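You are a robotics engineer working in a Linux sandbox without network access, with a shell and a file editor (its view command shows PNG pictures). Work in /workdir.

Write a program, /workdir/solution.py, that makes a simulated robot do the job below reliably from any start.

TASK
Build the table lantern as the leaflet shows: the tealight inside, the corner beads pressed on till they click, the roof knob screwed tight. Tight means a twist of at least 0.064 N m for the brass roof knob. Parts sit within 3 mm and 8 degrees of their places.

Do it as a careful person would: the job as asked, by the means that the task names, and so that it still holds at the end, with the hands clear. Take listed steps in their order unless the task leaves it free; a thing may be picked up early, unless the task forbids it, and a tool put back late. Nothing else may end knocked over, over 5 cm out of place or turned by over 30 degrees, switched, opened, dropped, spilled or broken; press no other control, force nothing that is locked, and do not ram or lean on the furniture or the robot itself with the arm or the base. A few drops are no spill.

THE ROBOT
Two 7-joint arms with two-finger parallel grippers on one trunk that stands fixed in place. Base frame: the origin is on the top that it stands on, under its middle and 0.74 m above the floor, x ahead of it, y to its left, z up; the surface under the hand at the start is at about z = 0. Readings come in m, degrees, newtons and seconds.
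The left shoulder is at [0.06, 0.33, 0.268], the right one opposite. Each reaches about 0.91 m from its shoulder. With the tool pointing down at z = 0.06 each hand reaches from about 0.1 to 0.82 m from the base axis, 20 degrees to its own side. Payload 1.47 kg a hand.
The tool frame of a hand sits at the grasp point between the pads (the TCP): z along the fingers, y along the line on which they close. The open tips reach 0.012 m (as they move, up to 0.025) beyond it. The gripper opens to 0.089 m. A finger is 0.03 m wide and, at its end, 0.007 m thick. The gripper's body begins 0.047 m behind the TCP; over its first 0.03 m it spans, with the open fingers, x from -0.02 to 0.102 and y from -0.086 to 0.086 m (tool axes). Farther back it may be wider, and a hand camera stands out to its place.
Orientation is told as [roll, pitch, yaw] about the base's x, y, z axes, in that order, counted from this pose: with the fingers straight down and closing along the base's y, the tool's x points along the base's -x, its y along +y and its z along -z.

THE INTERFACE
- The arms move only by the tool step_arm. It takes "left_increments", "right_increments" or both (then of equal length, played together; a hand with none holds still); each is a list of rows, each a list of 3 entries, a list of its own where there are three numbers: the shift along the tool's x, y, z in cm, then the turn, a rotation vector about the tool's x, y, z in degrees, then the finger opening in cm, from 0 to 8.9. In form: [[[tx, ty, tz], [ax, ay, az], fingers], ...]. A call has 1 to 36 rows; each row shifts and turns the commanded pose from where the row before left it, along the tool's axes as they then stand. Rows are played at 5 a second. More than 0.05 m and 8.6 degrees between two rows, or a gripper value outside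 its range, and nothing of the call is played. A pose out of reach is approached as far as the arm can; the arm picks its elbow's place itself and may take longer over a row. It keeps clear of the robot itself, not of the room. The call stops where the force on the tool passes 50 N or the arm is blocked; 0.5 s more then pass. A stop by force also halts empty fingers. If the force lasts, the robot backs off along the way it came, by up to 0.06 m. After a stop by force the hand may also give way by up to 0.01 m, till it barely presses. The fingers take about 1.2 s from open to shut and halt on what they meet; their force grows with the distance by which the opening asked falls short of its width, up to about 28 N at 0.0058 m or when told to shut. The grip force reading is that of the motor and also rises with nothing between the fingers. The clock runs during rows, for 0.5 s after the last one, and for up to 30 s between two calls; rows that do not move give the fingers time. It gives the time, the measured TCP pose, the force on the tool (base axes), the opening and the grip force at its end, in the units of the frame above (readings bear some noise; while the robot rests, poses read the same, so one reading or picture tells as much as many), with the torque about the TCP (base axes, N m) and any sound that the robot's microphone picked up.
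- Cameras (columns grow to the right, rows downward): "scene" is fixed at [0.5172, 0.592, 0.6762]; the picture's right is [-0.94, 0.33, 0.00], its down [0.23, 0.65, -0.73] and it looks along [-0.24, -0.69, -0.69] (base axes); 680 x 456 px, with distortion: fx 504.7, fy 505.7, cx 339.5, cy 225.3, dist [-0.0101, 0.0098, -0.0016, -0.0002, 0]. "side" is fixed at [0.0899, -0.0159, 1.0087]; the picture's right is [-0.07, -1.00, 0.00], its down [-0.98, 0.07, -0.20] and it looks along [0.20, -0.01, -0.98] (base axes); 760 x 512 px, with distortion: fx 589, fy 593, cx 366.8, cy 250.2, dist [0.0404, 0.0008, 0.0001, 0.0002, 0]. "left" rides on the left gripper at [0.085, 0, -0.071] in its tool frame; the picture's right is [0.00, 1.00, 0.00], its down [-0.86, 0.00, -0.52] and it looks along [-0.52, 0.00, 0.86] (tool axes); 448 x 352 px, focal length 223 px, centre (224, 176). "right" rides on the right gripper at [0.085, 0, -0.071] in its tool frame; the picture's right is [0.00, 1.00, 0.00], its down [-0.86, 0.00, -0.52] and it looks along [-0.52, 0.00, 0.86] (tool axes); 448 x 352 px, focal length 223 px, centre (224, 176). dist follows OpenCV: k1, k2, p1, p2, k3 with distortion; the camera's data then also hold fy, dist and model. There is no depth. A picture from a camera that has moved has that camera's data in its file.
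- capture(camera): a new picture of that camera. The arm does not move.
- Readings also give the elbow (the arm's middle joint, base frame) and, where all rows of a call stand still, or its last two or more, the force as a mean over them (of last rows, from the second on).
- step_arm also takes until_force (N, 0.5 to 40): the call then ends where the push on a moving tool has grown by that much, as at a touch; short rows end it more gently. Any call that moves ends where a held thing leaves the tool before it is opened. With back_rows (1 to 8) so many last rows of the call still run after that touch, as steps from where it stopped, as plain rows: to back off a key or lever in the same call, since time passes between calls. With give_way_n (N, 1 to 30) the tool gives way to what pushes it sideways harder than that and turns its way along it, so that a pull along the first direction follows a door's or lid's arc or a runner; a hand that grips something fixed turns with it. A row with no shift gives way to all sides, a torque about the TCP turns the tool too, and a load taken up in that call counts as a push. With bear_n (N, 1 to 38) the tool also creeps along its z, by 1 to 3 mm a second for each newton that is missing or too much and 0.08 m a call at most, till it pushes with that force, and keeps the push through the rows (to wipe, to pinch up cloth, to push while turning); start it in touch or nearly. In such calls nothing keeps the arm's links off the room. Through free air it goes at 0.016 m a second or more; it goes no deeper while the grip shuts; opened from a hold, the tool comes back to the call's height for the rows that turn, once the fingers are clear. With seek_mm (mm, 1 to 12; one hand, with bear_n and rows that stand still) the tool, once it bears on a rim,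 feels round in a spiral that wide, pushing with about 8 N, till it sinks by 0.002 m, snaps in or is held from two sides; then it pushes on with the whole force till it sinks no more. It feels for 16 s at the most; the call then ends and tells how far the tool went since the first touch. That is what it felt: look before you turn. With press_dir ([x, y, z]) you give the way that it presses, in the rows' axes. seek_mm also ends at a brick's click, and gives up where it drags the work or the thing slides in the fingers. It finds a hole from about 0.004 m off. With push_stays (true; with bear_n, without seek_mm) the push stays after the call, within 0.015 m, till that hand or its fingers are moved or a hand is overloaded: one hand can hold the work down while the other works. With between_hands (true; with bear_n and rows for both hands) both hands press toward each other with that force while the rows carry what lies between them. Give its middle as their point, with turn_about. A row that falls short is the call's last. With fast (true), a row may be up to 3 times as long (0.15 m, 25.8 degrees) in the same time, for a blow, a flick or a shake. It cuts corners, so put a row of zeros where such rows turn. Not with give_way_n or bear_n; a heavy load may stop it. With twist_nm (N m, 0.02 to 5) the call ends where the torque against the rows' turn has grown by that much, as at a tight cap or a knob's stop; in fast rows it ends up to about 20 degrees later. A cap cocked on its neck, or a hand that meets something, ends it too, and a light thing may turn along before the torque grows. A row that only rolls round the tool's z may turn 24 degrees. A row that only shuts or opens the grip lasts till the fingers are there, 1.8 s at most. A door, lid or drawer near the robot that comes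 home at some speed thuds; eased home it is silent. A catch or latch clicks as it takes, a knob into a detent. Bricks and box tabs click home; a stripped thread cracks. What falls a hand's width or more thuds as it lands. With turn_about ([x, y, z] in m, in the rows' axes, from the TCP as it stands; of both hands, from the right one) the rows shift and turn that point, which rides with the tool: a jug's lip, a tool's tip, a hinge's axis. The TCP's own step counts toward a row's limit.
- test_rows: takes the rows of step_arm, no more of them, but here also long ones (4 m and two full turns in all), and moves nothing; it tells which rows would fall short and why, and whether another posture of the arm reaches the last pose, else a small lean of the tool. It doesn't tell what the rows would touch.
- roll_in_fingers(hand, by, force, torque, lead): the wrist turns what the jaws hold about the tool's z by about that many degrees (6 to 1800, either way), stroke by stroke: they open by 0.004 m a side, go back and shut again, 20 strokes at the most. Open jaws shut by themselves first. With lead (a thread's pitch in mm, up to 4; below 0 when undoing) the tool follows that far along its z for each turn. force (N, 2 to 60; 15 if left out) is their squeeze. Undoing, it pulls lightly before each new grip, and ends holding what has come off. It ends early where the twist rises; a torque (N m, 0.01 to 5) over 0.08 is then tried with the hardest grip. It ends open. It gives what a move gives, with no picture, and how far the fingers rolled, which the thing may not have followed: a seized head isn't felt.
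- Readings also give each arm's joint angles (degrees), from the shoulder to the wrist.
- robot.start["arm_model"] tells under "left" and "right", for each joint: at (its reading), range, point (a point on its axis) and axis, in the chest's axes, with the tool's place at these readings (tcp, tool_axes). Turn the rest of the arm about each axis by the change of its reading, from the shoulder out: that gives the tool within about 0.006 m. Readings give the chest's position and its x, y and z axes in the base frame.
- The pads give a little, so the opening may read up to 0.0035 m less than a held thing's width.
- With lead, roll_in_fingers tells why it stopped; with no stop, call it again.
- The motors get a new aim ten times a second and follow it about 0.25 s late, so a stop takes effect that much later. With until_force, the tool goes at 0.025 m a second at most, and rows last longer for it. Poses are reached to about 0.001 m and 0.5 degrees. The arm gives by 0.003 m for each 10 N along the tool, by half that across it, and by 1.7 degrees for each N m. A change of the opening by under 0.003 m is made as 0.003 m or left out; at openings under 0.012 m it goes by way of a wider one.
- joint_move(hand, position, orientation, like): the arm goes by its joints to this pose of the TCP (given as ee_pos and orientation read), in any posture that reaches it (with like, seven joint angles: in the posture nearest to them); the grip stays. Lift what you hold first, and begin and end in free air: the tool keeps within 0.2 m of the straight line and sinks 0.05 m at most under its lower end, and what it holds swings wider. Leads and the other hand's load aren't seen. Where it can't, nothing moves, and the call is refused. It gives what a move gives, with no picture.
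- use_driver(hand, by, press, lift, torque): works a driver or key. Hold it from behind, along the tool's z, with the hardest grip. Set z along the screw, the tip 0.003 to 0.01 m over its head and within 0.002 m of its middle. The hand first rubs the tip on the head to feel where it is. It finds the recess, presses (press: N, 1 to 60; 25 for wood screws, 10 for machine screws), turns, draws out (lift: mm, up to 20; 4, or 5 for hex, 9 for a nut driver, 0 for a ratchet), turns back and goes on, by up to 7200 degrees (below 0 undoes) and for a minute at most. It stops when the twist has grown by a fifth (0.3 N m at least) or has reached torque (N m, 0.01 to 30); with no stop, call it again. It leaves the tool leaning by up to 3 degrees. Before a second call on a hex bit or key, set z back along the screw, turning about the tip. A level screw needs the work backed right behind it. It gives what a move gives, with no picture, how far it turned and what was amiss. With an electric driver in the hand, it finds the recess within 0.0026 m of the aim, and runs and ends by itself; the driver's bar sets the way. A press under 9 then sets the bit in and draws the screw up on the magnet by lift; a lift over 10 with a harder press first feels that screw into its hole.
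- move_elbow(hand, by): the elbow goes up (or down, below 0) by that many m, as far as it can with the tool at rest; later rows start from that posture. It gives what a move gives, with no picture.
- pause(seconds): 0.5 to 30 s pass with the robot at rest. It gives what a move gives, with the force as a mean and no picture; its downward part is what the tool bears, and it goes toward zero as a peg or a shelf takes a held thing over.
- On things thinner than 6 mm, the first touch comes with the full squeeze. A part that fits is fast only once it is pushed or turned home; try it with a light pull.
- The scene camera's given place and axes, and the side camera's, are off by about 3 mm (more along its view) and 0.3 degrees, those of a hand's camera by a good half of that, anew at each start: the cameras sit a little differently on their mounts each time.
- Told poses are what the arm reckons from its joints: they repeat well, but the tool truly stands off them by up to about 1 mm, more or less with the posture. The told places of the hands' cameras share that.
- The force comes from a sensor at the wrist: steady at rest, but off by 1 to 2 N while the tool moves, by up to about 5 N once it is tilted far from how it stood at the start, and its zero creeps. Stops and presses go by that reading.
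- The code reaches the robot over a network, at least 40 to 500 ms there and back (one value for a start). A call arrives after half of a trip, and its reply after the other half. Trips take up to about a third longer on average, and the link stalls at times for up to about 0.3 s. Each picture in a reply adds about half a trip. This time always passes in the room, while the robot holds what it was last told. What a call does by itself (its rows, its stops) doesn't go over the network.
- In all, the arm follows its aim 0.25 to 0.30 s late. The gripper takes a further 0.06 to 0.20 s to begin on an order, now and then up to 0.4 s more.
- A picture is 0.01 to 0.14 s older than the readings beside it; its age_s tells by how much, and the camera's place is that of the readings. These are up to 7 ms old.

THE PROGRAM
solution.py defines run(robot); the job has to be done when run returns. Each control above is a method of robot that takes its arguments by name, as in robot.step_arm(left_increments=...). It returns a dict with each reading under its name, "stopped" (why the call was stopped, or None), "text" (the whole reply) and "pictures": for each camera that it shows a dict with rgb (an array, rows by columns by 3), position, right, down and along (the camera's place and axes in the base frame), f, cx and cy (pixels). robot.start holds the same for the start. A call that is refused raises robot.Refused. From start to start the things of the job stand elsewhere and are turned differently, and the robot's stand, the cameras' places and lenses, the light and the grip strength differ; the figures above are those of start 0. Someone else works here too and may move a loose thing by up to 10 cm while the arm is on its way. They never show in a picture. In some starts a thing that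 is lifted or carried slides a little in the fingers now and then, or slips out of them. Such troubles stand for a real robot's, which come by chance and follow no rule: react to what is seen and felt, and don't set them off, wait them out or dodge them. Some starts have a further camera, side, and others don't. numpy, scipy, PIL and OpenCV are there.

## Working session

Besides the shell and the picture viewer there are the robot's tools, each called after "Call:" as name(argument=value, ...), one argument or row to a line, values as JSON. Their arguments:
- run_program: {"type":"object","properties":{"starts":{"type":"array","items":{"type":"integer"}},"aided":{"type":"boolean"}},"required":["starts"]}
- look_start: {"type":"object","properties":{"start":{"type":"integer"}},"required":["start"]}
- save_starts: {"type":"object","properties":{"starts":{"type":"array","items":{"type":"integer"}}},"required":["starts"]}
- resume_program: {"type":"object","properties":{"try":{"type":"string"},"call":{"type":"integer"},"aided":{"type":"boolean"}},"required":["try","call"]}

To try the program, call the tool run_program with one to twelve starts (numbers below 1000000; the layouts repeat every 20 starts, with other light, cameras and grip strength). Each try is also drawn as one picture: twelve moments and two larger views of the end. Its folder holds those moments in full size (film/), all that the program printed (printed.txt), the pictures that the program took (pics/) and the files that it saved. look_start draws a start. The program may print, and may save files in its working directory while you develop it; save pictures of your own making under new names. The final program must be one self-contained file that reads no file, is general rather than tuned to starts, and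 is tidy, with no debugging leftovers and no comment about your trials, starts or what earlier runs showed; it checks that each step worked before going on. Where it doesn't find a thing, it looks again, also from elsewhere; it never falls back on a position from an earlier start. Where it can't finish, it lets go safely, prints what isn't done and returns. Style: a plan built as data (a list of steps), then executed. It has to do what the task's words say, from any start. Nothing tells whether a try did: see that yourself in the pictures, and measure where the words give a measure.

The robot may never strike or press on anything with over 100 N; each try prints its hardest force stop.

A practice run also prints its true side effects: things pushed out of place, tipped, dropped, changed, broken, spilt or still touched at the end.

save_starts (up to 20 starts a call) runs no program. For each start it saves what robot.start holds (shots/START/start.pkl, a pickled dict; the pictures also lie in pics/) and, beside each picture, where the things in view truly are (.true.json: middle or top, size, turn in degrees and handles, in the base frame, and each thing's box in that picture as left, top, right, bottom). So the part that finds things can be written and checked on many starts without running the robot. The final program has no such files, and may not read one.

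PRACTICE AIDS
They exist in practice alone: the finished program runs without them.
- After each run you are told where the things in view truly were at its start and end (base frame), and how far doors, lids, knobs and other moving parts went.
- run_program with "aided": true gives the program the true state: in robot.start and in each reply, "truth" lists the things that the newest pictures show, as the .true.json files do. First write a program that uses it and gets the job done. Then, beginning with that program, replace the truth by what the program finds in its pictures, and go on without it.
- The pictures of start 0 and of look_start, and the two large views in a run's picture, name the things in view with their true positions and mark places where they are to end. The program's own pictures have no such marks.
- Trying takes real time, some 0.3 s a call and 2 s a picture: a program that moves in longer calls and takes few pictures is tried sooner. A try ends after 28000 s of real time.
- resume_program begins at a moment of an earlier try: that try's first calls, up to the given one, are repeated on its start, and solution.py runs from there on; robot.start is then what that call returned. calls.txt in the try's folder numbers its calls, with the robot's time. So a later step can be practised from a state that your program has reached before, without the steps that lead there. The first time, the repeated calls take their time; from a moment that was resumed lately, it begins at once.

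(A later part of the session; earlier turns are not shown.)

```bash
cd /workdir && ls && wc -l src/*.py solution.py
```

```text
dbg.py
dev.py
ds.py
e1.py
e10.py
e11.py
e12.py
e13.py
e14.py
e15.py
e16.py
e2.py
e3.py
e4.py
e5.py
e6.py
e7.py
e8.py
e9.py
geo.py
lg.sh
lib0.py
m1.py
m1b.py
m1c.py
mk.sh
mont.py
pics
runs
shots
solution.py
src
start0
t.py
t1.py
t10.py
t11.py
t12.py
t13.py
t14.py
t15.py
t16.py
t17.py
t18.py
t2.py
t3.py
t4.py
t5.py
t6.py
t7.py
t8.py
t9.py
tl.sh
tr.py
v
vis.py
x0.py
   178 src/a_base.py
   129 src/b_hand.py
   202 src/c_view.py
   175 src/d_parts.py
    58 src/e_find.py
   130 src/f_bench.py
   453 src/g_job.py
  1415 solution.py
  2740 total
```

```bash
cd /workdir && cat src/g_job.py
```

```text
# ---------------------------------------------------------------- the work

HOVER, GENTLY, GUARD = 100.0, 4.0, 6.0
SURVEY = {"left": (130, -100), "right": (-20, -250, -480)}
NUDGES = ((0, 0), (0, 0), (.9, 0), (-.9, 0), (0, .9), (0, -.9), (0, 0))
TIGHT = .064


class Job:
    """The robot at the bench. One hand works while the other waits at its side."""

    def __init__(self, robot):
        self.hands = [Hand(robot, side) for side in ("right", "left")]
        self.bench = Bench()
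        self.held = None    # the part between the fingers, in the tool's frame

    @property
    def hand(self):
        return self.hands[0]

    # ------------------------------------------------ moving

    def go(self, *way, **options):
        stopped = self.hand.move(*way, **options)
        if stopped or (way and not self.hand.pose.near(way[-1], 4, 2)):
            raise Trouble(stopped or "the arm fell short")

    def route(self, goal):
        """The way up, across at a safe height and round the shoulder to a pose over the goal."""
        hand, obstacles = self.hand, self.bench.solid()
        load = np.concatenate([gripper(hand.grip), solid_of([self.held] if self.held else [])])
        start, end = (pose.at_height(max(pose.p[2], TRAVEL)) for pose in (hand.aim, goal))
        a, b = (hand.polar(pose, hand.wrist(pose)) for pose in (start, end))
        bearing = np.clip((a[1] + b[1]) / 2, -50, 50)
        middle = [hand.from_polar(min((a[0] + b[0]) / 2, 380), bearing, max(a[2], b[2]), c[3] + bearing - c[1], *c[4:])
                  for c in (a, (a + b) / 2, b)]
        ways = [[start, end]] * int(abs(a[1] - b[1]) < 40) + [[start, middle[1], end], [start, middle[0], middle[2], end]]
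        return max(ways, key=lambda way: min([20] + [room_for(pose, load, obstacles)
                                                     for pose in hand.path(way) if pose.p[2] >= TRAVEL - 1]))

    def reaches(self, goal):
        """Asks the robot whether the hand can get to a pose; if not, it is left out of all plans."""
        if not self.hand.reaches(self.route(goal) + [goal]):
            self.hand.barred.append(goal)
        return goal not in self.hand.barred

    def travel(self, goal, grip=None):
        """Goes to a pose, and down to it with care."""
        hand, grip = self.hand, None if self.held else grip
        if not hand.aim.at_height(0).near(goal.at_height(0), 15, 10):
            start, *way = self.route(goal)
            self.go(start)
            self.go(*way, grip=grip)
            if hand.elbow[2] < 400 and hand.margin(way[-1]) > 60:
                hand.do("move_elbow", by=.3)
                self.go(way[-1])
        self.go(goal, grip=grip, **({"until_force": GUARD} if goal.p[2] < hand.aim.p[2] - 1 else {}))

    def park(self):
        self.travel(tool_down(140, 640 * self.hand.sign, LOOKOUT, 160 * self.hand.sign))

    def use(self, hand):
        if hand is not self.hand:
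            self.park()
            self.hands.reverse()

    # ------------------------------------------------ looking

    def survey(self, variant=0):
        """Pictures of the whole table; each variant is taken from other places."""
        x, turn = ((320, 0), (230, 30), (400, -30))[variant % 3]
        views = []
        for hand in list(self.hands):
            self.use(hand)
            for y in SURVEY[hand.side]:
                self.travel(tool_down(x, y, LOOKOUT, (90 + turn) * hand.sign), OPEN)
                views.append(hand.look())
        self.bench.views = views
        return views

    def look_over(self, place):
        """Pictures of a place from high above, from two sides."""
        hand = self.hand
        out = place - hand.shoulder
        for wrist in (-60, 60):
            yaw = heading(out) + hand.sign * (wrist + 180)
            self.travel(hand.from_polar(np.clip(norm(out[:2]), 220, 560), heading(out), 40, yaw, 0, 0, 0), OPEN)
            yield hand.look()

    def search(self, kind, last_seen=None):
        """Looks for a part round where it was last seen, then all over the table."""
        if last_seen is not None:
            for part in self.bench.find(kind, list(self.look_over(last_seen)), enough=.45):
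                return part
        for variant in (1, 2, 0):
            for part in self.bench.find(kind, self.survey(variant)):
                return part
        raise GiveUp(f"the {kind.name} is nowhere to be seen")

    def measure(self, part, view, doubt):
        """Puts a loose part's pose right from a close picture."""
        kind, shifts = part.kind, (0, -doubt, doubt) if doubt > 2 else (0,)
        guesses = [part.pose.nudged((x, y, 0, *turn)) for x in shifts for y in shifts for turn in kind.stances]
        blinds = self.bench.solid(without=part)[1:]
        pose, share = max((fit(kind.edges_in_rack, guess, [view], (3, 3, .2, kind.lean, .3, 4), (5, 3, 2, 1.5), blinds)
                           for guess in guesses), key=lambda result: result[1])
        if share < .5:
            raise Missing(part)
        part.pose = upright(*pose.p[:2], part.pose.p[2], pose.yaw if kind.symmetry else 0)

    def measure_lantern(self, views, mount_spread=0):
        bench = self.bench
        edges = edges_of([part for part in bench.built if part.kind in (BASE, POST, FRAME)], bench.built)
        blinds = grown(bench.solid()[1:], -.6)
        if self.held:
            blinds = np.concatenate([blinds, grown(placed(self.held.solid, self.hand.pose), 1)])
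        guess = standing(BASE, bench.lantern)
        pose, share = max((fit(edges, guess, views, (3, 3, .6, .15, .15, 2), reaches, blinds, mount_spread)
                           for reaches in ((4, 3, 2, 1.5), (12, 8, 5, 3, 2, 1.5))), key=lambda result: result[1])
        if share < .5:
            raise Missing(bench.built[0])
        bench.lantern = pose

    def measure_held(self, view):
        """Finds how the part lies between the pads, where it may have slid down or swung."""
        kind, pads = self.held.kind, upright(*view.tool.at((0, 0, PAD)), view.tool.yaw)
        part = Part(kind, pads.inverse() @ view.tool @ self.held.pose)

        def edges(eye):
            return part.edges(eye) * vec(1, 1, kind.vivid)[:, None]

        spread = (.2, .4, 2, .2 * kind.swing, kind.swing, .25 * kind.swing)
        pose, share = max((fit(edges, pads.nudged((0, 0, z, 0, swing, 0)), [view], spread)
                           for z in (0, -3, -6, -9) for swing in set(np.linspace(-3, 3, 5) * kind.swing)),
                          key=lambda result: result[1] - .01 * norm(result[0].p - pads.p))
        if share < .4:
            raise Trouble(f"the {kind.name} is not seen between the fingers")
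        self.held.pose = view.tool.inverse() @ pose @ part.pose

    def calibrate(self):
        """Learns how the hand's camera is mounted by looking at the lantern from all round."""
        hand, middle = self.hand, self.bench.lantern.p
        low = heights(solid_of(self.bench.built))[1].max() + 45
        poses = [tool_down(*middle[:2], height, heading(middle - hand.shoulder) + hand.sign * (wrist + 180))
                 for wrist, height in ((-135, TRAVEL), (-45, low), (45, TRAVEL), (135, low))]
        if hand.calibrated or min(hand.margin(pose) for pose in poses) < 0:
            return
        views = []
        for pose in poses:
            self.travel(pose, grip=OPEN)
            views.append(hand.look())
        self.measure_lantern(views, mount_spread=1.7)
        hand.calibrated = True

    # ------------------------------------------------ handling

    def choose(self, step, parts):
        """Puts the hand to work that best fetches one of the parts; gives that part and the hold on it."""
        bench, seat = self.bench, self.bench.lantern @ step.seat
        for _ in range(40):
            options = [(*carry, part) for part in parts if (carry := best_carry(bench, self.hands, part, seat, step.tilts))]
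            direct = bool(options)
            options = options or [(*option, part) for part in parts
                                  for option in pick_options(bench, self.hands, part, TILTS)]
            if not options:
                break
            _, hand, hold, part = min(options, key=lambda option: option[0])
            self.use(hand)
            if self.reaches(part.pose @ hold) and (
                    not direct or self.reaches(best_seating(hand, step.kind, hold, seat, bench.solid(without=part))[1])):
                return part, hold
        raise GiveUp(f"the {step.kind.name} is out of reach")

    def take(self, step):
        """Picks up a part for the step."""
        bench, kind = self.bench, step.kind
        if not any(part.kind is kind for part in bench.loose):
            bench.loose.append(self.search(kind))
        parts = [part for part in bench.loose if part.kind is kind]
        for _ in range(3):
            part, hold = self.choose(step, parts)
            self.calibrate()
            parts, planned = [part], part.pose @ hold
            self.travel(planned.shifted(HOVER * UP), kind.grip.opening)
            self.measure(part, self.hand.look(), doubt=4)
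            if planned.near(part.pose @ hold, 12, 8):
                break
        hand = self.hand
        self.travel((part.pose @ hold).shifted(HOVER * UP))
        self.go(part.pose @ hold, until_force=GENTLY)
        self.measure(part, hand.look(), doubt=0)
        if not hand.pose.near(part.pose @ hold, 1.5, 1.5):
            self.go(part.pose @ hold, until_force=GENTLY)
        self.go(grip=0)
        if abs(hand.width - kind.grip.width) > 2:
            raise Missing(part)
        self.held = Part(kind, hand.pose.inverse() @ part.pose)
        bench.loose.remove(part)
        self.go(hand.aim.shifted(25 * UP), until_force=20)

    def let_go(self):
        self.go(grip=self.held.kind.grip.opening)
        self.held = None
        self.go(self.hand.aim.shifted(45 * UP), until_force=GUARD)

    def lower(self, goal, force=GENTLY):
        """Lowers the held part till it touches; gives how far it then is above where the goal puts it."""
        self.hand.move(goal.shifted(-4 * UP), until_force=force, shift=4.5)
        if abs(self.hand.width - self.held.kind.grip.width) > 2:
            raise Trouble(f"the {self.held.kind.name} has left the fingers")
        return self.hand.pose.p[2] - goal.p[2]

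    def seating(self, seat):
        """The tool's pose that brings the held part to a seat, or None."""
        cost, goal = best_seating(self.hand, self.held.kind, self.held.pose.inverse(), seat, self.bench.solid())
        return goal if cost < np.inf else None

    def put_aside(self, step):
        """Stands the held part on the felt where it can be taken up again for its step."""
        bench, kind, options = self.bench, self.held.kind, []
        radius = np.linalg.norm(corners(kind.solid[0])[:, :2], axis=1).max()
        for spot, room in bench.free_spots()[:150:3]:
            there = Part(kind, upright(*spot[:2], 0, (self.hand.pose @ self.held.pose).yaw))
            cost, goal = best_seating(self.hand, kind, self.held.pose.inverse(), there.pose, bench.solid())
            if room > radius + 10 and cost < 30 and len(options) < 5 and self.reaches(goal):
                carry = best_carry(bench, self.hands, there, bench.lantern @ step.seat, step.tilts)
                options += [(cost + carry[0], goal)] if carry else []
        if not options:
            raise GiveUp(f"there is no room to put the {kind.name} down")
        goal = min(options, key=lambda option: option[0])[1]
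        spot = goal @ self.held.pose
        self.travel(goal.shifted(30 * UP))
        self.measure_held(self.hand.look())
        goal = spot @ self.held.pose.inverse()
        self.travel(goal.shifted(15 * UP))
        self.lower(goal)
        bench.loose.append(Part(kind, spot))
        self.let_go()

    def fetch(self, step):
        """Gets the step's part into a hand that can fit it, by way of the table if need be."""
        for _ in range(4):
            if not self.held:
                self.take(step)
            while (goal := self.seating(self.bench.lantern @ step.seat)) and tilt_of(goal) < max(np.abs(step.tilts)) + 8:
                if self.reaches(goal):
                    return goal
            self.put_aside(step)
        raise Trouble(f"found no grip on the {step.kind.name} that gets it to its place")

    def line_up(self, step, goal):
        """Hovers over the seat and measures it and the held part; gives the tool's pose that seats the part."""
        bench, above = self.bench, (step.entry - step.seat.p[2] + 22) * UP
        hosts = [part for part in bench.built if part.kind is step.host and norm((part.pose.p - step.seat.p)[:2]) < 60]
        for _ in range(3):
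            self.travel(goal.shifted(above))
            view, planned = self.hand.look(), goal @ self.held.pose
            self.measure_held(view)
            self.measure_lantern([view])
            where = bench.lantern
            if hosts:
                blinds = np.concatenate([grown(bench.solid()[1:], -.6), grown(placed(self.held.solid, view.tool), 1)])
                pose, share = fit(edges_of(hosts, bench.built), where, [view], (.6, .6, .1, 0, 0, .5), (3, 2, 1.5), blinds)
                where = pose if share > .5 else where
            seat = where @ step.seat
            turn = wrap(seat.yaw - planned.yaw, step.kind.symmetry) if step.kind.symmetry else 0
            goal, before = upright(*seat.p, planned.yaw + turn) @ self.held.pose.inverse(), goal
            if effort(self.hand, goal, step.kind.grip.opening, bench.solid()) == np.inf:
                raise Trouble(f"the {step.kind.name} has to be turned or taken anew")
            if goal.near(before, 4, 2):
                break
        return goal

    def insert(self, step, goal):
        """Lowers the held part into its seat; where it lands on a rim, lifts it and tries again."""
        depth = step.entry - step.seat.p[2]
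        for nudge in NUDGES:
            goal = self.line_up(step, goal).shifted(rz(self.hand.pose.yaw) @ (*nudge, 0))
            self.go(goal.shifted((depth + 5) * UP), until_force=GUARD)
            left = self.lower(goal)
            if 2 < left < depth - 3:
                left = self.lower(goal, 2 * GENTLY)
            if left <= step.slack:
                return
            self.go(goal.shifted((depth + 22) * UP), until_force=20)
        raise Trouble(f"the {step.kind.name} does not go in")

    def press(self, part):
        """Presses a bead with the shut fingers until it clicks, with a fresh start where it jams."""
        hand = self.hand
        for nudge in NUDGES[1:5]:
            top = self.bench.lantern.at(part.pose.p + BEAD_HEIGHT * UP)
            goal = tool_down(*(top + (*nudge, tip_reach(0))), hand.aim.yaw)
            self.travel(goal.shifted(25 * UP), grip=0)
            hand.move(goal.shifted(-3 * UP), until_force=GENTLY, shift=4.5)
            if hand.pose.p[2] < goal.p[2] - 2:
                self.bench.built.remove(part)
                raise Missing(Part(BEAD, self.bench.lantern @ part.pose))
            for force in (12, 20, 29, 38):
                hand.move(rest=8, bear_n=force, give_way_n=2)
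                if "snap" in hand.heard or (force > 12 and hand.pose.p[2] > goal.p[2] + 3):
                    break
            hand.move(rest=3, bear_n=1, give_way_n=2)
            hand.move(hand.aim.shifted(30 * UP))
            if "snap" in hand.heard:
                return
            self.measure_lantern([hand.look()])
        raise Trouble("the bead did not click")

    def tighten(self):
        """Turns the knob on in small steps while bearing on it; gives the twist that it then takes."""
        hand = self.hand
        hand.move(grip=KNOB.grip.opening)
        idle = np.mean([hand.move(rest=4) or hand.twist for _ in range(3)])
        hand.move(grip=0)
        twists = [0]
        while len(twists) < 14 and min(twists[-2:]) < 1.45 * TIGHT:
            hand.move(hand.aim.nudged((0, 0, 0, 0, 0, 2.5)), rest=4, bear_n=8)
            twists.append(hand.twist - idle)
        hand.move(grip=KNOB.grip.opening)
        return np.mean(twists[-2:])

    # ------------------------------------------------ the steps

    def take_stock(self, step):
        """Finds the base and the laid-out parts."""
        bench = self.bench
        for hand in self.hands:
            hand.move(hand.aim.at_height(LOOKOUT))
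        self.use(self.hands[1])
        views = self.survey()
        bench.lantern = (bench.find(BASE, views) or [self.search(BASE)])[0].pose
        bench.lantern = upright(*bench.lantern.p, wrap(bench.lantern.yaw, 90))
        for kind, count in STOCK:
            bench.loose += bench.find(kind, views, count)
        if not any(part.kind is RACK for part in bench.loose):
            bench.loose.append(self.search(RACK))
        bench.loose += [Part(POST, rack.pose @ Pose(peg)) for rack in bench.loose if rack.kind is RACK for peg in PEGS]

    def seated(self, step):
        return next((part for part in self.bench.built if part.pose is step.seat), None)

    def fit_part(self, step):
        if not self.seated(step):
            goal = self.fetch(step)
            self.hand.heard = ""
            self.insert(step, goal)
            self.bench.built.append(Part(step.kind, step.seat))
            self.let_go()

    def press_on(self, step):
        self.fit_part(step)
        if "snap" not in self.hand.heard:
            self.measure_lantern([self.hand.look()])
            self.press(self.seated(step))

    def screw_on(self, step):
        """Sets the knob on its stud and turns it until it is tight."""
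        if not self.seated(step):
            self.insert(step, self.fetch(step))
            self.bench.built.append(Part(step.kind, step.seat))
            self.held = None
        for _ in range(6):
            if self.hand.do("roll_in_fingers", by=720, force=20, torque=.08, lead=.7) and self.tighten() > 1.25 * TIGHT:
                self.hand.move(self.hand.aim.shifted(45 * UP))
                return
        raise GiveUp("the knob does not get tight")

    def stand_back(self, step):
        self.park()

    # ------------------------------------------------ when a step goes wrong

    def recover(self, trouble):
        hand, bench = self.hand, self.bench
        lost = None
        if self.held and abs(hand.width - self.held.kind.grip.width) > 2:
            lost, self.held = Part(self.held.kind, hand.pose @ self.held.pose), None
        if not self.held:
            hand.move(grip=min(hand.width + 14, OPEN))
        hand.move(hand.aim.at_height(max(hand.aim.p[2], TRAVEL)), until_force=25)
        if isinstance(trouble, Missing):
            lost = trouble.part
        if lost and lost.kind is BASE:
            before, bench.lantern = bench.lantern, None
            pose = self.search(BASE, before.p).pose
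            bench.lantern = upright(*pose.p, before.yaw + wrap(pose.yaw - before.yaw, 90))
        elif lost:
            bench.loose = [part for part in bench.loose if part is not lost]
            bench.loose.append(self.search(lost.kind, lost.pose.p))


# ---------------------------------------------------------------- the plan

@dataclass
class Step:
    """The seat is in the lantern's frame. At entry the part's underside passes the first rim that it can land on,
    and within slack of its seat it is home. The host is the sort of part that it goes into."""
    name: str
    action: Callable
    kind: Kind = None
    seat: Pose = None
    entry: float = 0
    slack: float = 2
    host: Kind = None
    tilts: tuple = TILTS


STOCK = ((LEAFLET, 1), (RACK, 1), (FRAME, 1), (ROOF, 1), (RED, 1), (GREEN, 1), (BLUE, 1), (YELLOW, 1),
         (DISH, 1), (TEALIGHT, 1), (KNOB, 1), (BEAD, 4))
SIDES = ((BLUE, 0), (GREEN, 270), (YELLOW, 180), (RED, 90))

PLAN = [
    Step("find the parts", Job.take_stock),
    Step("dish into the base", Job.fit_part, DISH, upright(0, 0, 14), entry=BASE_TOP),
    Step("tealight into the dish", Job.fit_part, TEALIGHT, upright(0, 0, 16), entry=28, slack=4, host=DISH),
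    *[Step(f"post {k + 1} onto its rod", Job.fit_part, POST, upright(*corner, 14, 90 * k), entry=ROD_TOP, slack=8)
      for k, corner in enumerate(CORNERS)],
    *[Step(f"{kind.name} between its posts", Job.fit_part, kind, upright(0, 0, 0, turn) @ upright(0, ROD, BASE_TOP),
           entry=114, slack=8, host=POST) for kind, turn in SIDES],
    Step("frame onto the rods", Job.fit_part, FRAME, upright(0, 0, 114), entry=ROD_TOP),
    *[Step(f"bead {k + 1} pressed on till it clicks", Job.press_on, BEAD, upright(*corner, 123), entry=ROD_TOP, slack=4)
      for k, corner in enumerate(CORNERS)],
    Step("roof onto the frame", Job.fit_part, ROOF, upright(0, 0, 116), entry=123, slack=2.5, host=FRAME),
    Step("knob screwed tight", Job.screw_on, KNOB, upright(0, 0, 170.3), entry=174, slack=1.5, host=ROOF, tilts=(0,)),
    Step("hands clear", Job.stand_back),
]
TRIES = 6


def run(robot):
    job = Job(robot)
    for number, step in enumerate(PLAN):
        trouble = None
        for _ in range(TRIES):
            try:
                if trouble:
                    job.recover(trouble)
                step.action(job, step)
                break
            except (Trouble, robot.Refused) as error:
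                trouble = error
                print(f"{step.name}: {error}")
                if isinstance(error, GiveUp):
                    break
        else:
            trouble = GiveUp()
        if isinstance(trouble, GiveUp):
            print("Not done: " + "; ".join(step.name for step in PLAN[number:]))
            return
    print("The lantern is built.")
```

```bash
cd /workdir && cat src/a_base.py src/b_hand.py src/f_bench.py
```

```text
"""Builds the table lantern as its leaflet shows.

Lengths are in millimetres and angles in degrees, in the robot's base frame.
"""
import functools
from collections.abc import Callable
from dataclasses import dataclass

import cv2
import numpy as np

# ---------------------------------------------------------------- geometry

UP = np.array([0.0, 0.0, 1.0])
TOOL_DOWN = np.diag([-1.0, 1.0, -1.0])


class Trouble(Exception):
    """A step did not work out as planned."""


class Missing(Trouble):
    """A part is not where it was."""

    def __init__(self, part):
        super().__init__(f"the {part.kind.name} is not where it was")
        self.part = part


class GiveUp(Trouble):
    """Trying again will not help."""


def vec(*values):
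    return np.array(values, float)


def norm(v):
    return float(np.linalg.norm(v))


def lattice(xs, ys, zs):
    return np.stack(np.meshgrid(xs, ys, zs), -1).reshape(-1, 3).astype(float)


def rot(turn):
    """The rotation matrix of a rotation vector."""
    return cv2.Rodrigues(np.radians(np.asarray(turn, float)))[0]


def turn_of(R):
    """The rotation vector of a rotation matrix that turns by less than half a turn."""
    sine = vec(R[2, 1] - R[1, 2], R[0, 2] - R[2, 0], R[1, 0] - R[0, 1]) / 2
    return sine / max(norm(sine), 1e-12) * np.degrees(np.arctan2(norm(sine), (np.trace(R) - 1) / 2))


def rz(angle):
    c, s = np.cos(np.radians(angle)), np.sin(np.radians(angle))
    return np.array([[c, -s, 0], [s, c, 0], [0, 0, 1]])


def heading(v):
    return float(np.degrees(np.arctan2(v[1], v[0])))


def wrap(angle, period=360):
    return (angle + period / 2) % period - period / 2


class Pose:
    """A place p and axes R; a @ b chains two poses."""

    def __init__(self, p=(0, 0, 0), R=None):
        self.p = np.array(p, float)
        self.R = np.eye(3) if R is None else R

    def __matmul__(self, other):
        return Pose(self.at(other.p), self.R @ other.R)

    def at(self, points):
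        return np.asarray(points, float) @ self.R.T + self.p

    def inverse(self):
        return Pose(-self.R.T @ self.p, self.R.T)

    def shifted(self, by):
        return Pose(self.p + by, self.R)

    def at_height(self, z):
        return Pose((self.p[0], self.p[1], z), self.R)

    def nudged(self, six):
        """Shifted along and turned about its own axes."""
        return self @ Pose(six[:3], rot(six[3:]))

    def near(self, other, shift, turn):
        cosine = (np.trace(self.R.T @ other.R) - 1) / 2
        return norm(self.p - other.p) <= shift and cosine >= np.cos(np.radians(turn))

    @property
    def yaw(self):
        return heading(self.R[:, 1]) - 90


def upright(x, y, z=0.0, yaw=0.0):
    return Pose((x, y, z), rz(yaw))


def tool_down(x, y, z, yaw):
    return Pose((x, y, z), rz(yaw) @ TOOL_DOWN)


# A solid is an array of boxes; each box is its middle, its three axes and its half sizes.

def box(xs, ys, zs):
    ends = np.array([xs, ys, zs], float)
    return np.vstack([ends.mean(1), np.eye(3), abs(ends[:, 1] - ends[:, 0]) / 2])[None]


def column(radius, zs):
    slab = box((-.97 * radius, .97 * radius), (-.45 * radius, .45 * radius), zs)
    return around(slab, 4, 45)


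def placed(rows, pose):
    """Boxes or edges taken to a pose: the first row is a point, all but the last are directions."""
    rows = rows.copy()
    rows[:, :-1] = rows[:, :-1] @ pose.R.T
    rows[:, 0] += pose.p
    return rows


def around(rows, count=4, step=90):
    return np.concatenate([placed(rows, upright(0, 0, 0, step * k)) for k in range(count)])


def corners(block):
    return block[0] + (lattice((-1, 1), (-1, 1), (-1, 1)) * block[4]) @ block[1:4]


def heights(solid):
    """How low and how high each box reaches."""
    reach = (abs(solid[:, 1:4, 2]) * solid[:, 4]).sum(1)
    return solid[:, 0, 2] - reach, solid[:, 0, 2] + reach


def gap(solid, other):
    """The gap between two solids, below zero where they overlap."""
    a, b = np.broadcast_arrays(solid[:, None], other[None])
    ways = np.cross(a[:, :, 1:4, None], b[:, :, None, 1:4]).reshape(*a.shape[:2], 9, 3)
    ways = np.concatenate([a[:, :, 1:4], b[:, :, 1:4], ways], 2)
    length = np.linalg.norm(ways, axis=3)
    apart = abs(ways @ (b - a)[:, :, 0, :, None])
    for c in (a, b):
        apart -= abs(ways @ c[:, :, 1:4].swapaxes(2, 3)) @ c[:, :, 4, :, None]
    return np.where(length > .01, apart[..., 0] / np.maximum(length, .01), -np.inf).max(2).min(initial=np.inf)


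def grown(solid, by):
    solid = solid.copy()
    solid[:, 4] += by
    return solid


def inside(points, solid):
    local = np.einsum("bij,pbj->pbi", solid[:, 1:4], points[:, None] - solid[:, 0])
    return (abs(local) < solid[:, 4]).all(2).any(1)


def hidden(points, eye, solid):
    """Which points the solid hides from the eye."""
    axes, half = solid[:, 1:4], solid[:, 4]
    start = np.einsum("bij,bj->bi", axes, eye - solid[:, 0])
    way = np.einsum("bij,pj->pbi", axes, points - eye) + 1e-9
    a, b = (-half - start) / way, (half - start) / way
    enter, leave = np.minimum(a, b).max(2), np.maximum(a, b).min(2)
    short_of_point = 1 - 3 / np.linalg.norm(points - eye, axis=1)[:, None]
    return ((enter < leave) & (leave > 0) & (enter < short_of_point)).any(1)


# ---------------------------------------------------------------- the hands

OPEN, PAD = 88.9, 18.0
ROW_SHIFT, ROW_TURN, MOST_ROWS = 48.0, 8.3, 36
SCATTER, TRUST = vec(.7, .7, .7, .4, .4, .4), vec(.25, .25, .25, .08, .08, .08)
SHOULDER_Z, TOOL_LENGTH, WRIST_OFFSET, SPAN = 268.0, 247.0, 76.0, (114.0, 641.0)


def tip_reach(opening):
    """How far the finger tips reach beyond the TCP; they swing forward as they close."""
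    return np.sqrt(55.0 ** 2 - ((opening - 18) / 2) ** 2) - 30


def fingers(opening):
    tip, half = tip_reach(opening), opening / 2
    return around(np.concatenate([box((-16, 16), (half, half + 7.5), (tip - 22, tip)),
                                  box((-16, 16), (half, half + 14), (tip - 42, tip - 22)),
                                  box((-18, 18), (max(half - 8, .7 * half), half + 28), (tip - 58, tip - 42)),
                                  box((-18, 18), (.6 * half, .25 * opening + 65), (-85, tip - 58))]), 2, 180)


def gripper(opening):
    """The gripper with its camera as a solid in the tool's frame."""
    return np.concatenate([fingers(opening),
                           box((-24, 24), (-52, 52), (-85, -47)),
                           box((-36, 36), (-55, 55), (-130, -85)),
                           box((-45, 45), (-55, 55), (-250, -130)),
                           box((-62, -35), (-18, 18), (-122, -80)),
                           box((68, 103), (-20, 20), (-110, -58))])


class Hand:
    """One arm with its gripper and camera. Its aim is the pose that was last commanded."""

    def __init__(self, robot, side):
        self.robot, self.side = robot, side
        self.sign = 1 if side == "left" else -1
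        self.shoulder = vec(60, 330 * self.sign, SHOULDER_Z)
        self.mount, self.calibrated, self.heard = np.zeros(6), False, ""
        self.barred = []    # poses that have turned out to be beyond it
        self.read(robot.start)
        self.aim, self.grip = self.pose, min(self.width, OPEN)

    def read(self, reply):
        roll, pitch, yaw = reply[self.side + "_orientation"]
        self.pose = Pose(1000 * np.array(reply[self.side + "_ee_pos"]),
                         rz(yaw) @ rot((0, pitch, 0)) @ rot((roll, 0, 0)) @ TOOL_DOWN)
        self.width = 1000 * reply[self.side + "_width"]
        self.twist = reply[self.side + "_ft_torque"][2]
        self.joints = reply[self.side + "_joint angles"]
        self.elbow = 1000 * np.array(reply[self.side + "_elbow"])
        self.heard += str(reply.get("heard", ""))
        self.reply = reply

    def wrist(self, pose):
        """The angle of the last joint at a pose, with the elbow straight up."""
        return wrap(self.sign * (pose.yaw - heading(pose.p - self.shoulder)) - 180)

    def margin(self, pose):
        """How far a pose lies within the arm's reach."""
        axis = pose.R[:, 2]
        out = pose.p - TOOL_LENGTH * axis - self.shoulder
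        across = out - axis * (out @ axis)
        span = norm(out - WRIST_OFFSET * across / norm(across))
        beside_shoulder = norm((pose.p - 200 * axis - self.shoulder)[:2])
        return min(span - SPAN[0], SPAN[1] - span, beside_shoulder - 172)

    def polar(self, pose, wrist):
        """A pose as numbers that blend into a path round the shoulder, short of the wrist's stop."""
        out = pose.p - self.shoulder
        yaw = heading(out) + self.sign * (wrist + 180)
        return np.r_[norm(out[:2]), heading(out), out[2], yaw, turn_of(rz(-yaw) @ pose.R @ TOOL_DOWN)]

    def from_polar(self, radius, bearing, height, yaw, *tilt):
        return Pose(self.shoulder + rz(bearing) @ (radius, 0, height), rz(yaw) @ rot(tilt) @ TOOL_DOWN)

    def path(self, way, shift=ROW_SHIFT):
        """The poses, one to a row, that lead from the aim through those of a way."""
        wrist = self.joints[6] + wrap(self.wrist(self.aim) - self.joints[6])
        a, poses = self.polar(self.aim, wrist), []
        for pose in way:
            turn = wrap(self.wrist(pose) - wrist)
            wrist = wrist + turn if abs(turn) < 20 else self.wrist(pose)
            b = self.polar(pose, wrist)
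            length = norm((b - a)[:3] * (1, np.radians(max(a[0], b[0])), 1))
            count = int(np.ceil(max(1, length / shift, norm((b - a)[3:]) / ROW_TURN)))
            poses += [self.from_polar(*c) for c in np.linspace(a, b, count + 1)[1:]]
            a = b
        return poses

    def rows(self, poses):
        steps = [a.inverse() @ b for a, b in zip([self.aim] + poses, poses)]
        return [[(step.p / 10).tolist(), np.round(turn_of(step.R), 6).tolist(), self.grip / 10] for step in steps]

    def reaches(self, way):
        poses = self.path(way)
        rows = self.rows(poses[::-1 - len(poses) // MOST_ROWS][::-1])
        return "every row is in reach" in self.robot.test_rows(**{self.side + "_increments": rows})["text"]

    def move(self, *way, grip=None, shift=ROW_SHIFT, rest=0, **options):
        """Goes through the poses; gives why the arm stopped early, or None."""
        self.grip = self.grip if grip is None else float(np.clip(grip, 0, OPEN))
        poses = self.path(way or [self.aim], shift)
        poses += poses[-1:] * rest
        rows, stopped = self.rows(poses), None
        while rows and not stopped:
            self.read(self.robot.step_arm(**{self.side + "_increments": rows[:MOST_ROWS]}, **options))
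            rows, stopped = rows[MOST_ROWS:], self.reply["stopped"]
        aim = poses[-1]
        if stopped:
            aim = min(self.path(way or [self.aim], .3), key=lambda pose: norm(pose.p - self.pose.p))
        if aim.near(self.pose, 10, 10):
            miss = aim.inverse() @ self.pose
            miss = np.r_[miss.p, turn_of(miss.R)]
            self.aim = aim.nudged(miss - np.clip(miss, -SCATTER, SCATTER) * (1 - TRUST * bool(way)))
        else:
            self.aim = self.pose
        return stopped

    def do(self, control, **arguments):
        """Uses one of the robot's own controls on this hand; gives why it stopped."""
        self.read(getattr(self.robot, control)(hand=self.side, **arguments))
        self.aim = self.pose
        return self.reply["stopped"]

    def look(self):
        return View(self, self.robot.capture(camera=self.side)["pictures"][self.side])


# ---------------------------------------------------------------- what is where

TRAVEL, LOOKOUT = 260.0, 380.0
ARM_FOOT = np.concatenate([column(64, (0, 12)), column(56, (0, 330))])
FIXTURES = np.concatenate([box((-300, 900), (-900, 900), (-20, 0)), column(50, (0, 70)),
                           box((-110, 60), (-28, 28), (70, 105)), box((-120, 25), (-22, 22), (105, 500)),
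                           placed(ARM_FOOT, upright(60, 330)), placed(ARM_FOOT, upright(60, -330))])
SHOULDERS = np.concatenate([placed(column(100, (0, 400)), upright(60, y)) for y in (330, -330)])


def standing(kind, pose):
    return upright(*pose.p[:2], kind.rest, pose.yaw if kind.symmetry else 0)


class Bench:
    """The parts on the table, and the lantern with what is built into it, in its own frame."""

    def __init__(self):
        self.views, self.loose, self.lantern = [], [], None
        self.built = [Part(BASE, Pose())]

    def solid(self, without=None):
        lantern = [placed(solid_of(self.built), self.lantern)] if self.lantern else []
        return np.concatenate([FIXTURES, solid_of([part for part in self.loose if part is not without])] + lantern)

    def find(self, kind, views, count=1, enough=.3):
        """The likeliest parts of a kind in the pictures, apart from the things that are known."""
        known, found = grown(self.solid()[1:], 3), []
        for pose, likeness in candidates(kind, views, count + 10):
            if not inside(pose.at([(0, 0, 5)]), known).any() and len(found) < count + 3:
                pose, share = max((fit(kind.edges_in_rack, pose.nudged((0, 0, 0, *turn)), [view],
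                                       (4, 4, 0, kind.lean, 0, 5)) for view in views for turn in kind.stances),
                                  key=lambda result: result[1])
                found.append((likeness * share, Part(kind, standing(kind, pose))))
        found.sort(key=lambda result: -result[0])
        return [part for score, part in found[:count] if score > enough]

    def cluttered(self, points):
        """Which points no survey picture shows against bare felt."""
        return ~np.any([view.shows(points, "felt")[0] for view in self.views], 0)

    def free_spots(self):
        """Places on the bare felt, the roomiest first."""
        spots = lattice(np.arange(160, 480, 20), np.arange(-520, 280, 20), 0)
        known, room = self.solid()[1:], np.zeros(len(spots))
        for radius in range(10, 100, 10):
            points = (spots[:, None] + on_ring(radius, 3)).reshape(-1, 3)
            free = ~(self.cluttered(points) | inside(points, grown(known, 5))).reshape(len(spots), -1).any(1)
            room[free & (room == radius - 10)] = radius
        return [(spots[k], room[k]) for k in np.argsort(-room, kind="stable")]


# ---------------------------------------------------------------- choosing grips

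TILTS = (0, -10, -20, -30, 15, 30, 40)


def twins(kind, pose):
    """The poses in which a part looks the same as in this one."""
    return [pose @ upright(0, 0, 0, turn) for turn in range(0, 360, kind.symmetry or 30)]


def holds(kind, tilts):
    """The poses of the tool, in a part's frame, in which it can hold the part."""
    grip = kind.grip
    for tilt in tilts:
        aside = -8 * np.sign(tilt)
        rise = (16 - abs(aside)) * np.sin(np.radians(abs(tilt)))
        lean = Pose(R=rot((0, tilt, 0))) @ Pose((-aside, 0, -tip_reach(grip.width)))
        for twin in twins(kind, Pose()):
            for turn in grip.turns:
                yield twin @ tool_down(*grip.tips, turn).shifted(rise * UP) @ lean


def tilt_of(pose):
    return np.degrees(np.arccos(min(1, -pose.R[2, 2])))


def room_for(tool, solid, obstacles):
    """The gap between a solid that rides on the tool and the obstacles that rise beside it."""
    solid = placed(solid, tool)
    near = np.linalg.norm((obstacles[:, 0] - tool.p)[:, :2], axis=1) < 230 + np.linalg.norm(obstacles[:, 4], axis=1)
    return gap(solid, obstacles[near & (heights(obstacles)[1] > heights(solid)[0].min() + 3)])


def effort(hand, tool, opening, obstacles):
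    """How awkward it is to come down from the height of travel to a pose; infinite if it can't be done."""
    margin = min(hand.margin(tool), hand.margin(tool.at_height(TRAVEL)))
    wrist = hand.wrist(tool)
    if margin < 0 or abs(wrist) > 152 or any(tool.near(pose, 25, 8) for pose in hand.barred):
        return np.inf
    room = room_for(tool, gripper(opening), np.concatenate([obstacles, SHOULDERS]))
    if room < 2.5:
        return np.inf
    return (.015 * max(0, 50 - margin) ** 2 + .4 * max(0, 14 - room) ** 2
            + .2 * max(0, abs(wrist) - 120) + .02 * abs(wrist - hand.joints[6]))


def best_seating(hand, kind, hold, seat, obstacles):
    """The least effort with which a hand can bring a part to its seat, and the tool's pose there."""
    return min(((effort(hand, twin @ hold, kind.grip.opening, obstacles), twin @ hold) for twin in twins(kind, seat)),
               key=lambda option: option[0])


def pick_options(bench, hands, part, tilts):
    """Effort, hand and hold for each way to pick a part up, the easiest first."""
    obstacles, opening, options = bench.solid(without=part), part.kind.grip.opening, []
    hull = np.concatenate([corners(block) for block in grown(gripper(opening), 4)])
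    for rank, hand in enumerate(hands):
        for hold in holds(part.kind, tilts):
            tool = part.pose @ hold
            cost = effort(hand, tool, opening, obstacles)
            if cost < np.inf:
                points = tool.at(hull)
                clutter = bench.cluttered(points[points[:, 2] < 200]).sum()
                options.append((cost + .5 * clutter + 1.5 * tilt_of(tool) + 12 * rank, hand, hold))
    return sorted(options, key=lambda option: option[0])


def best_carry(bench, hands, part, seat, tilts):
    """Effort, hand and hold with which a part best goes straight to its seat, or None."""
    obstacles, least, best = bench.solid(without=part), np.inf, None
    for cost, hand, hold in pick_options(bench, hands, part, tilts)[:40]:
        if cost < least:
            cost += best_seating(hand, part.kind, hold, seat, obstacles)[0]
            if cost < least:
                least, best = cost, (cost, hand, hold)
    return best
```

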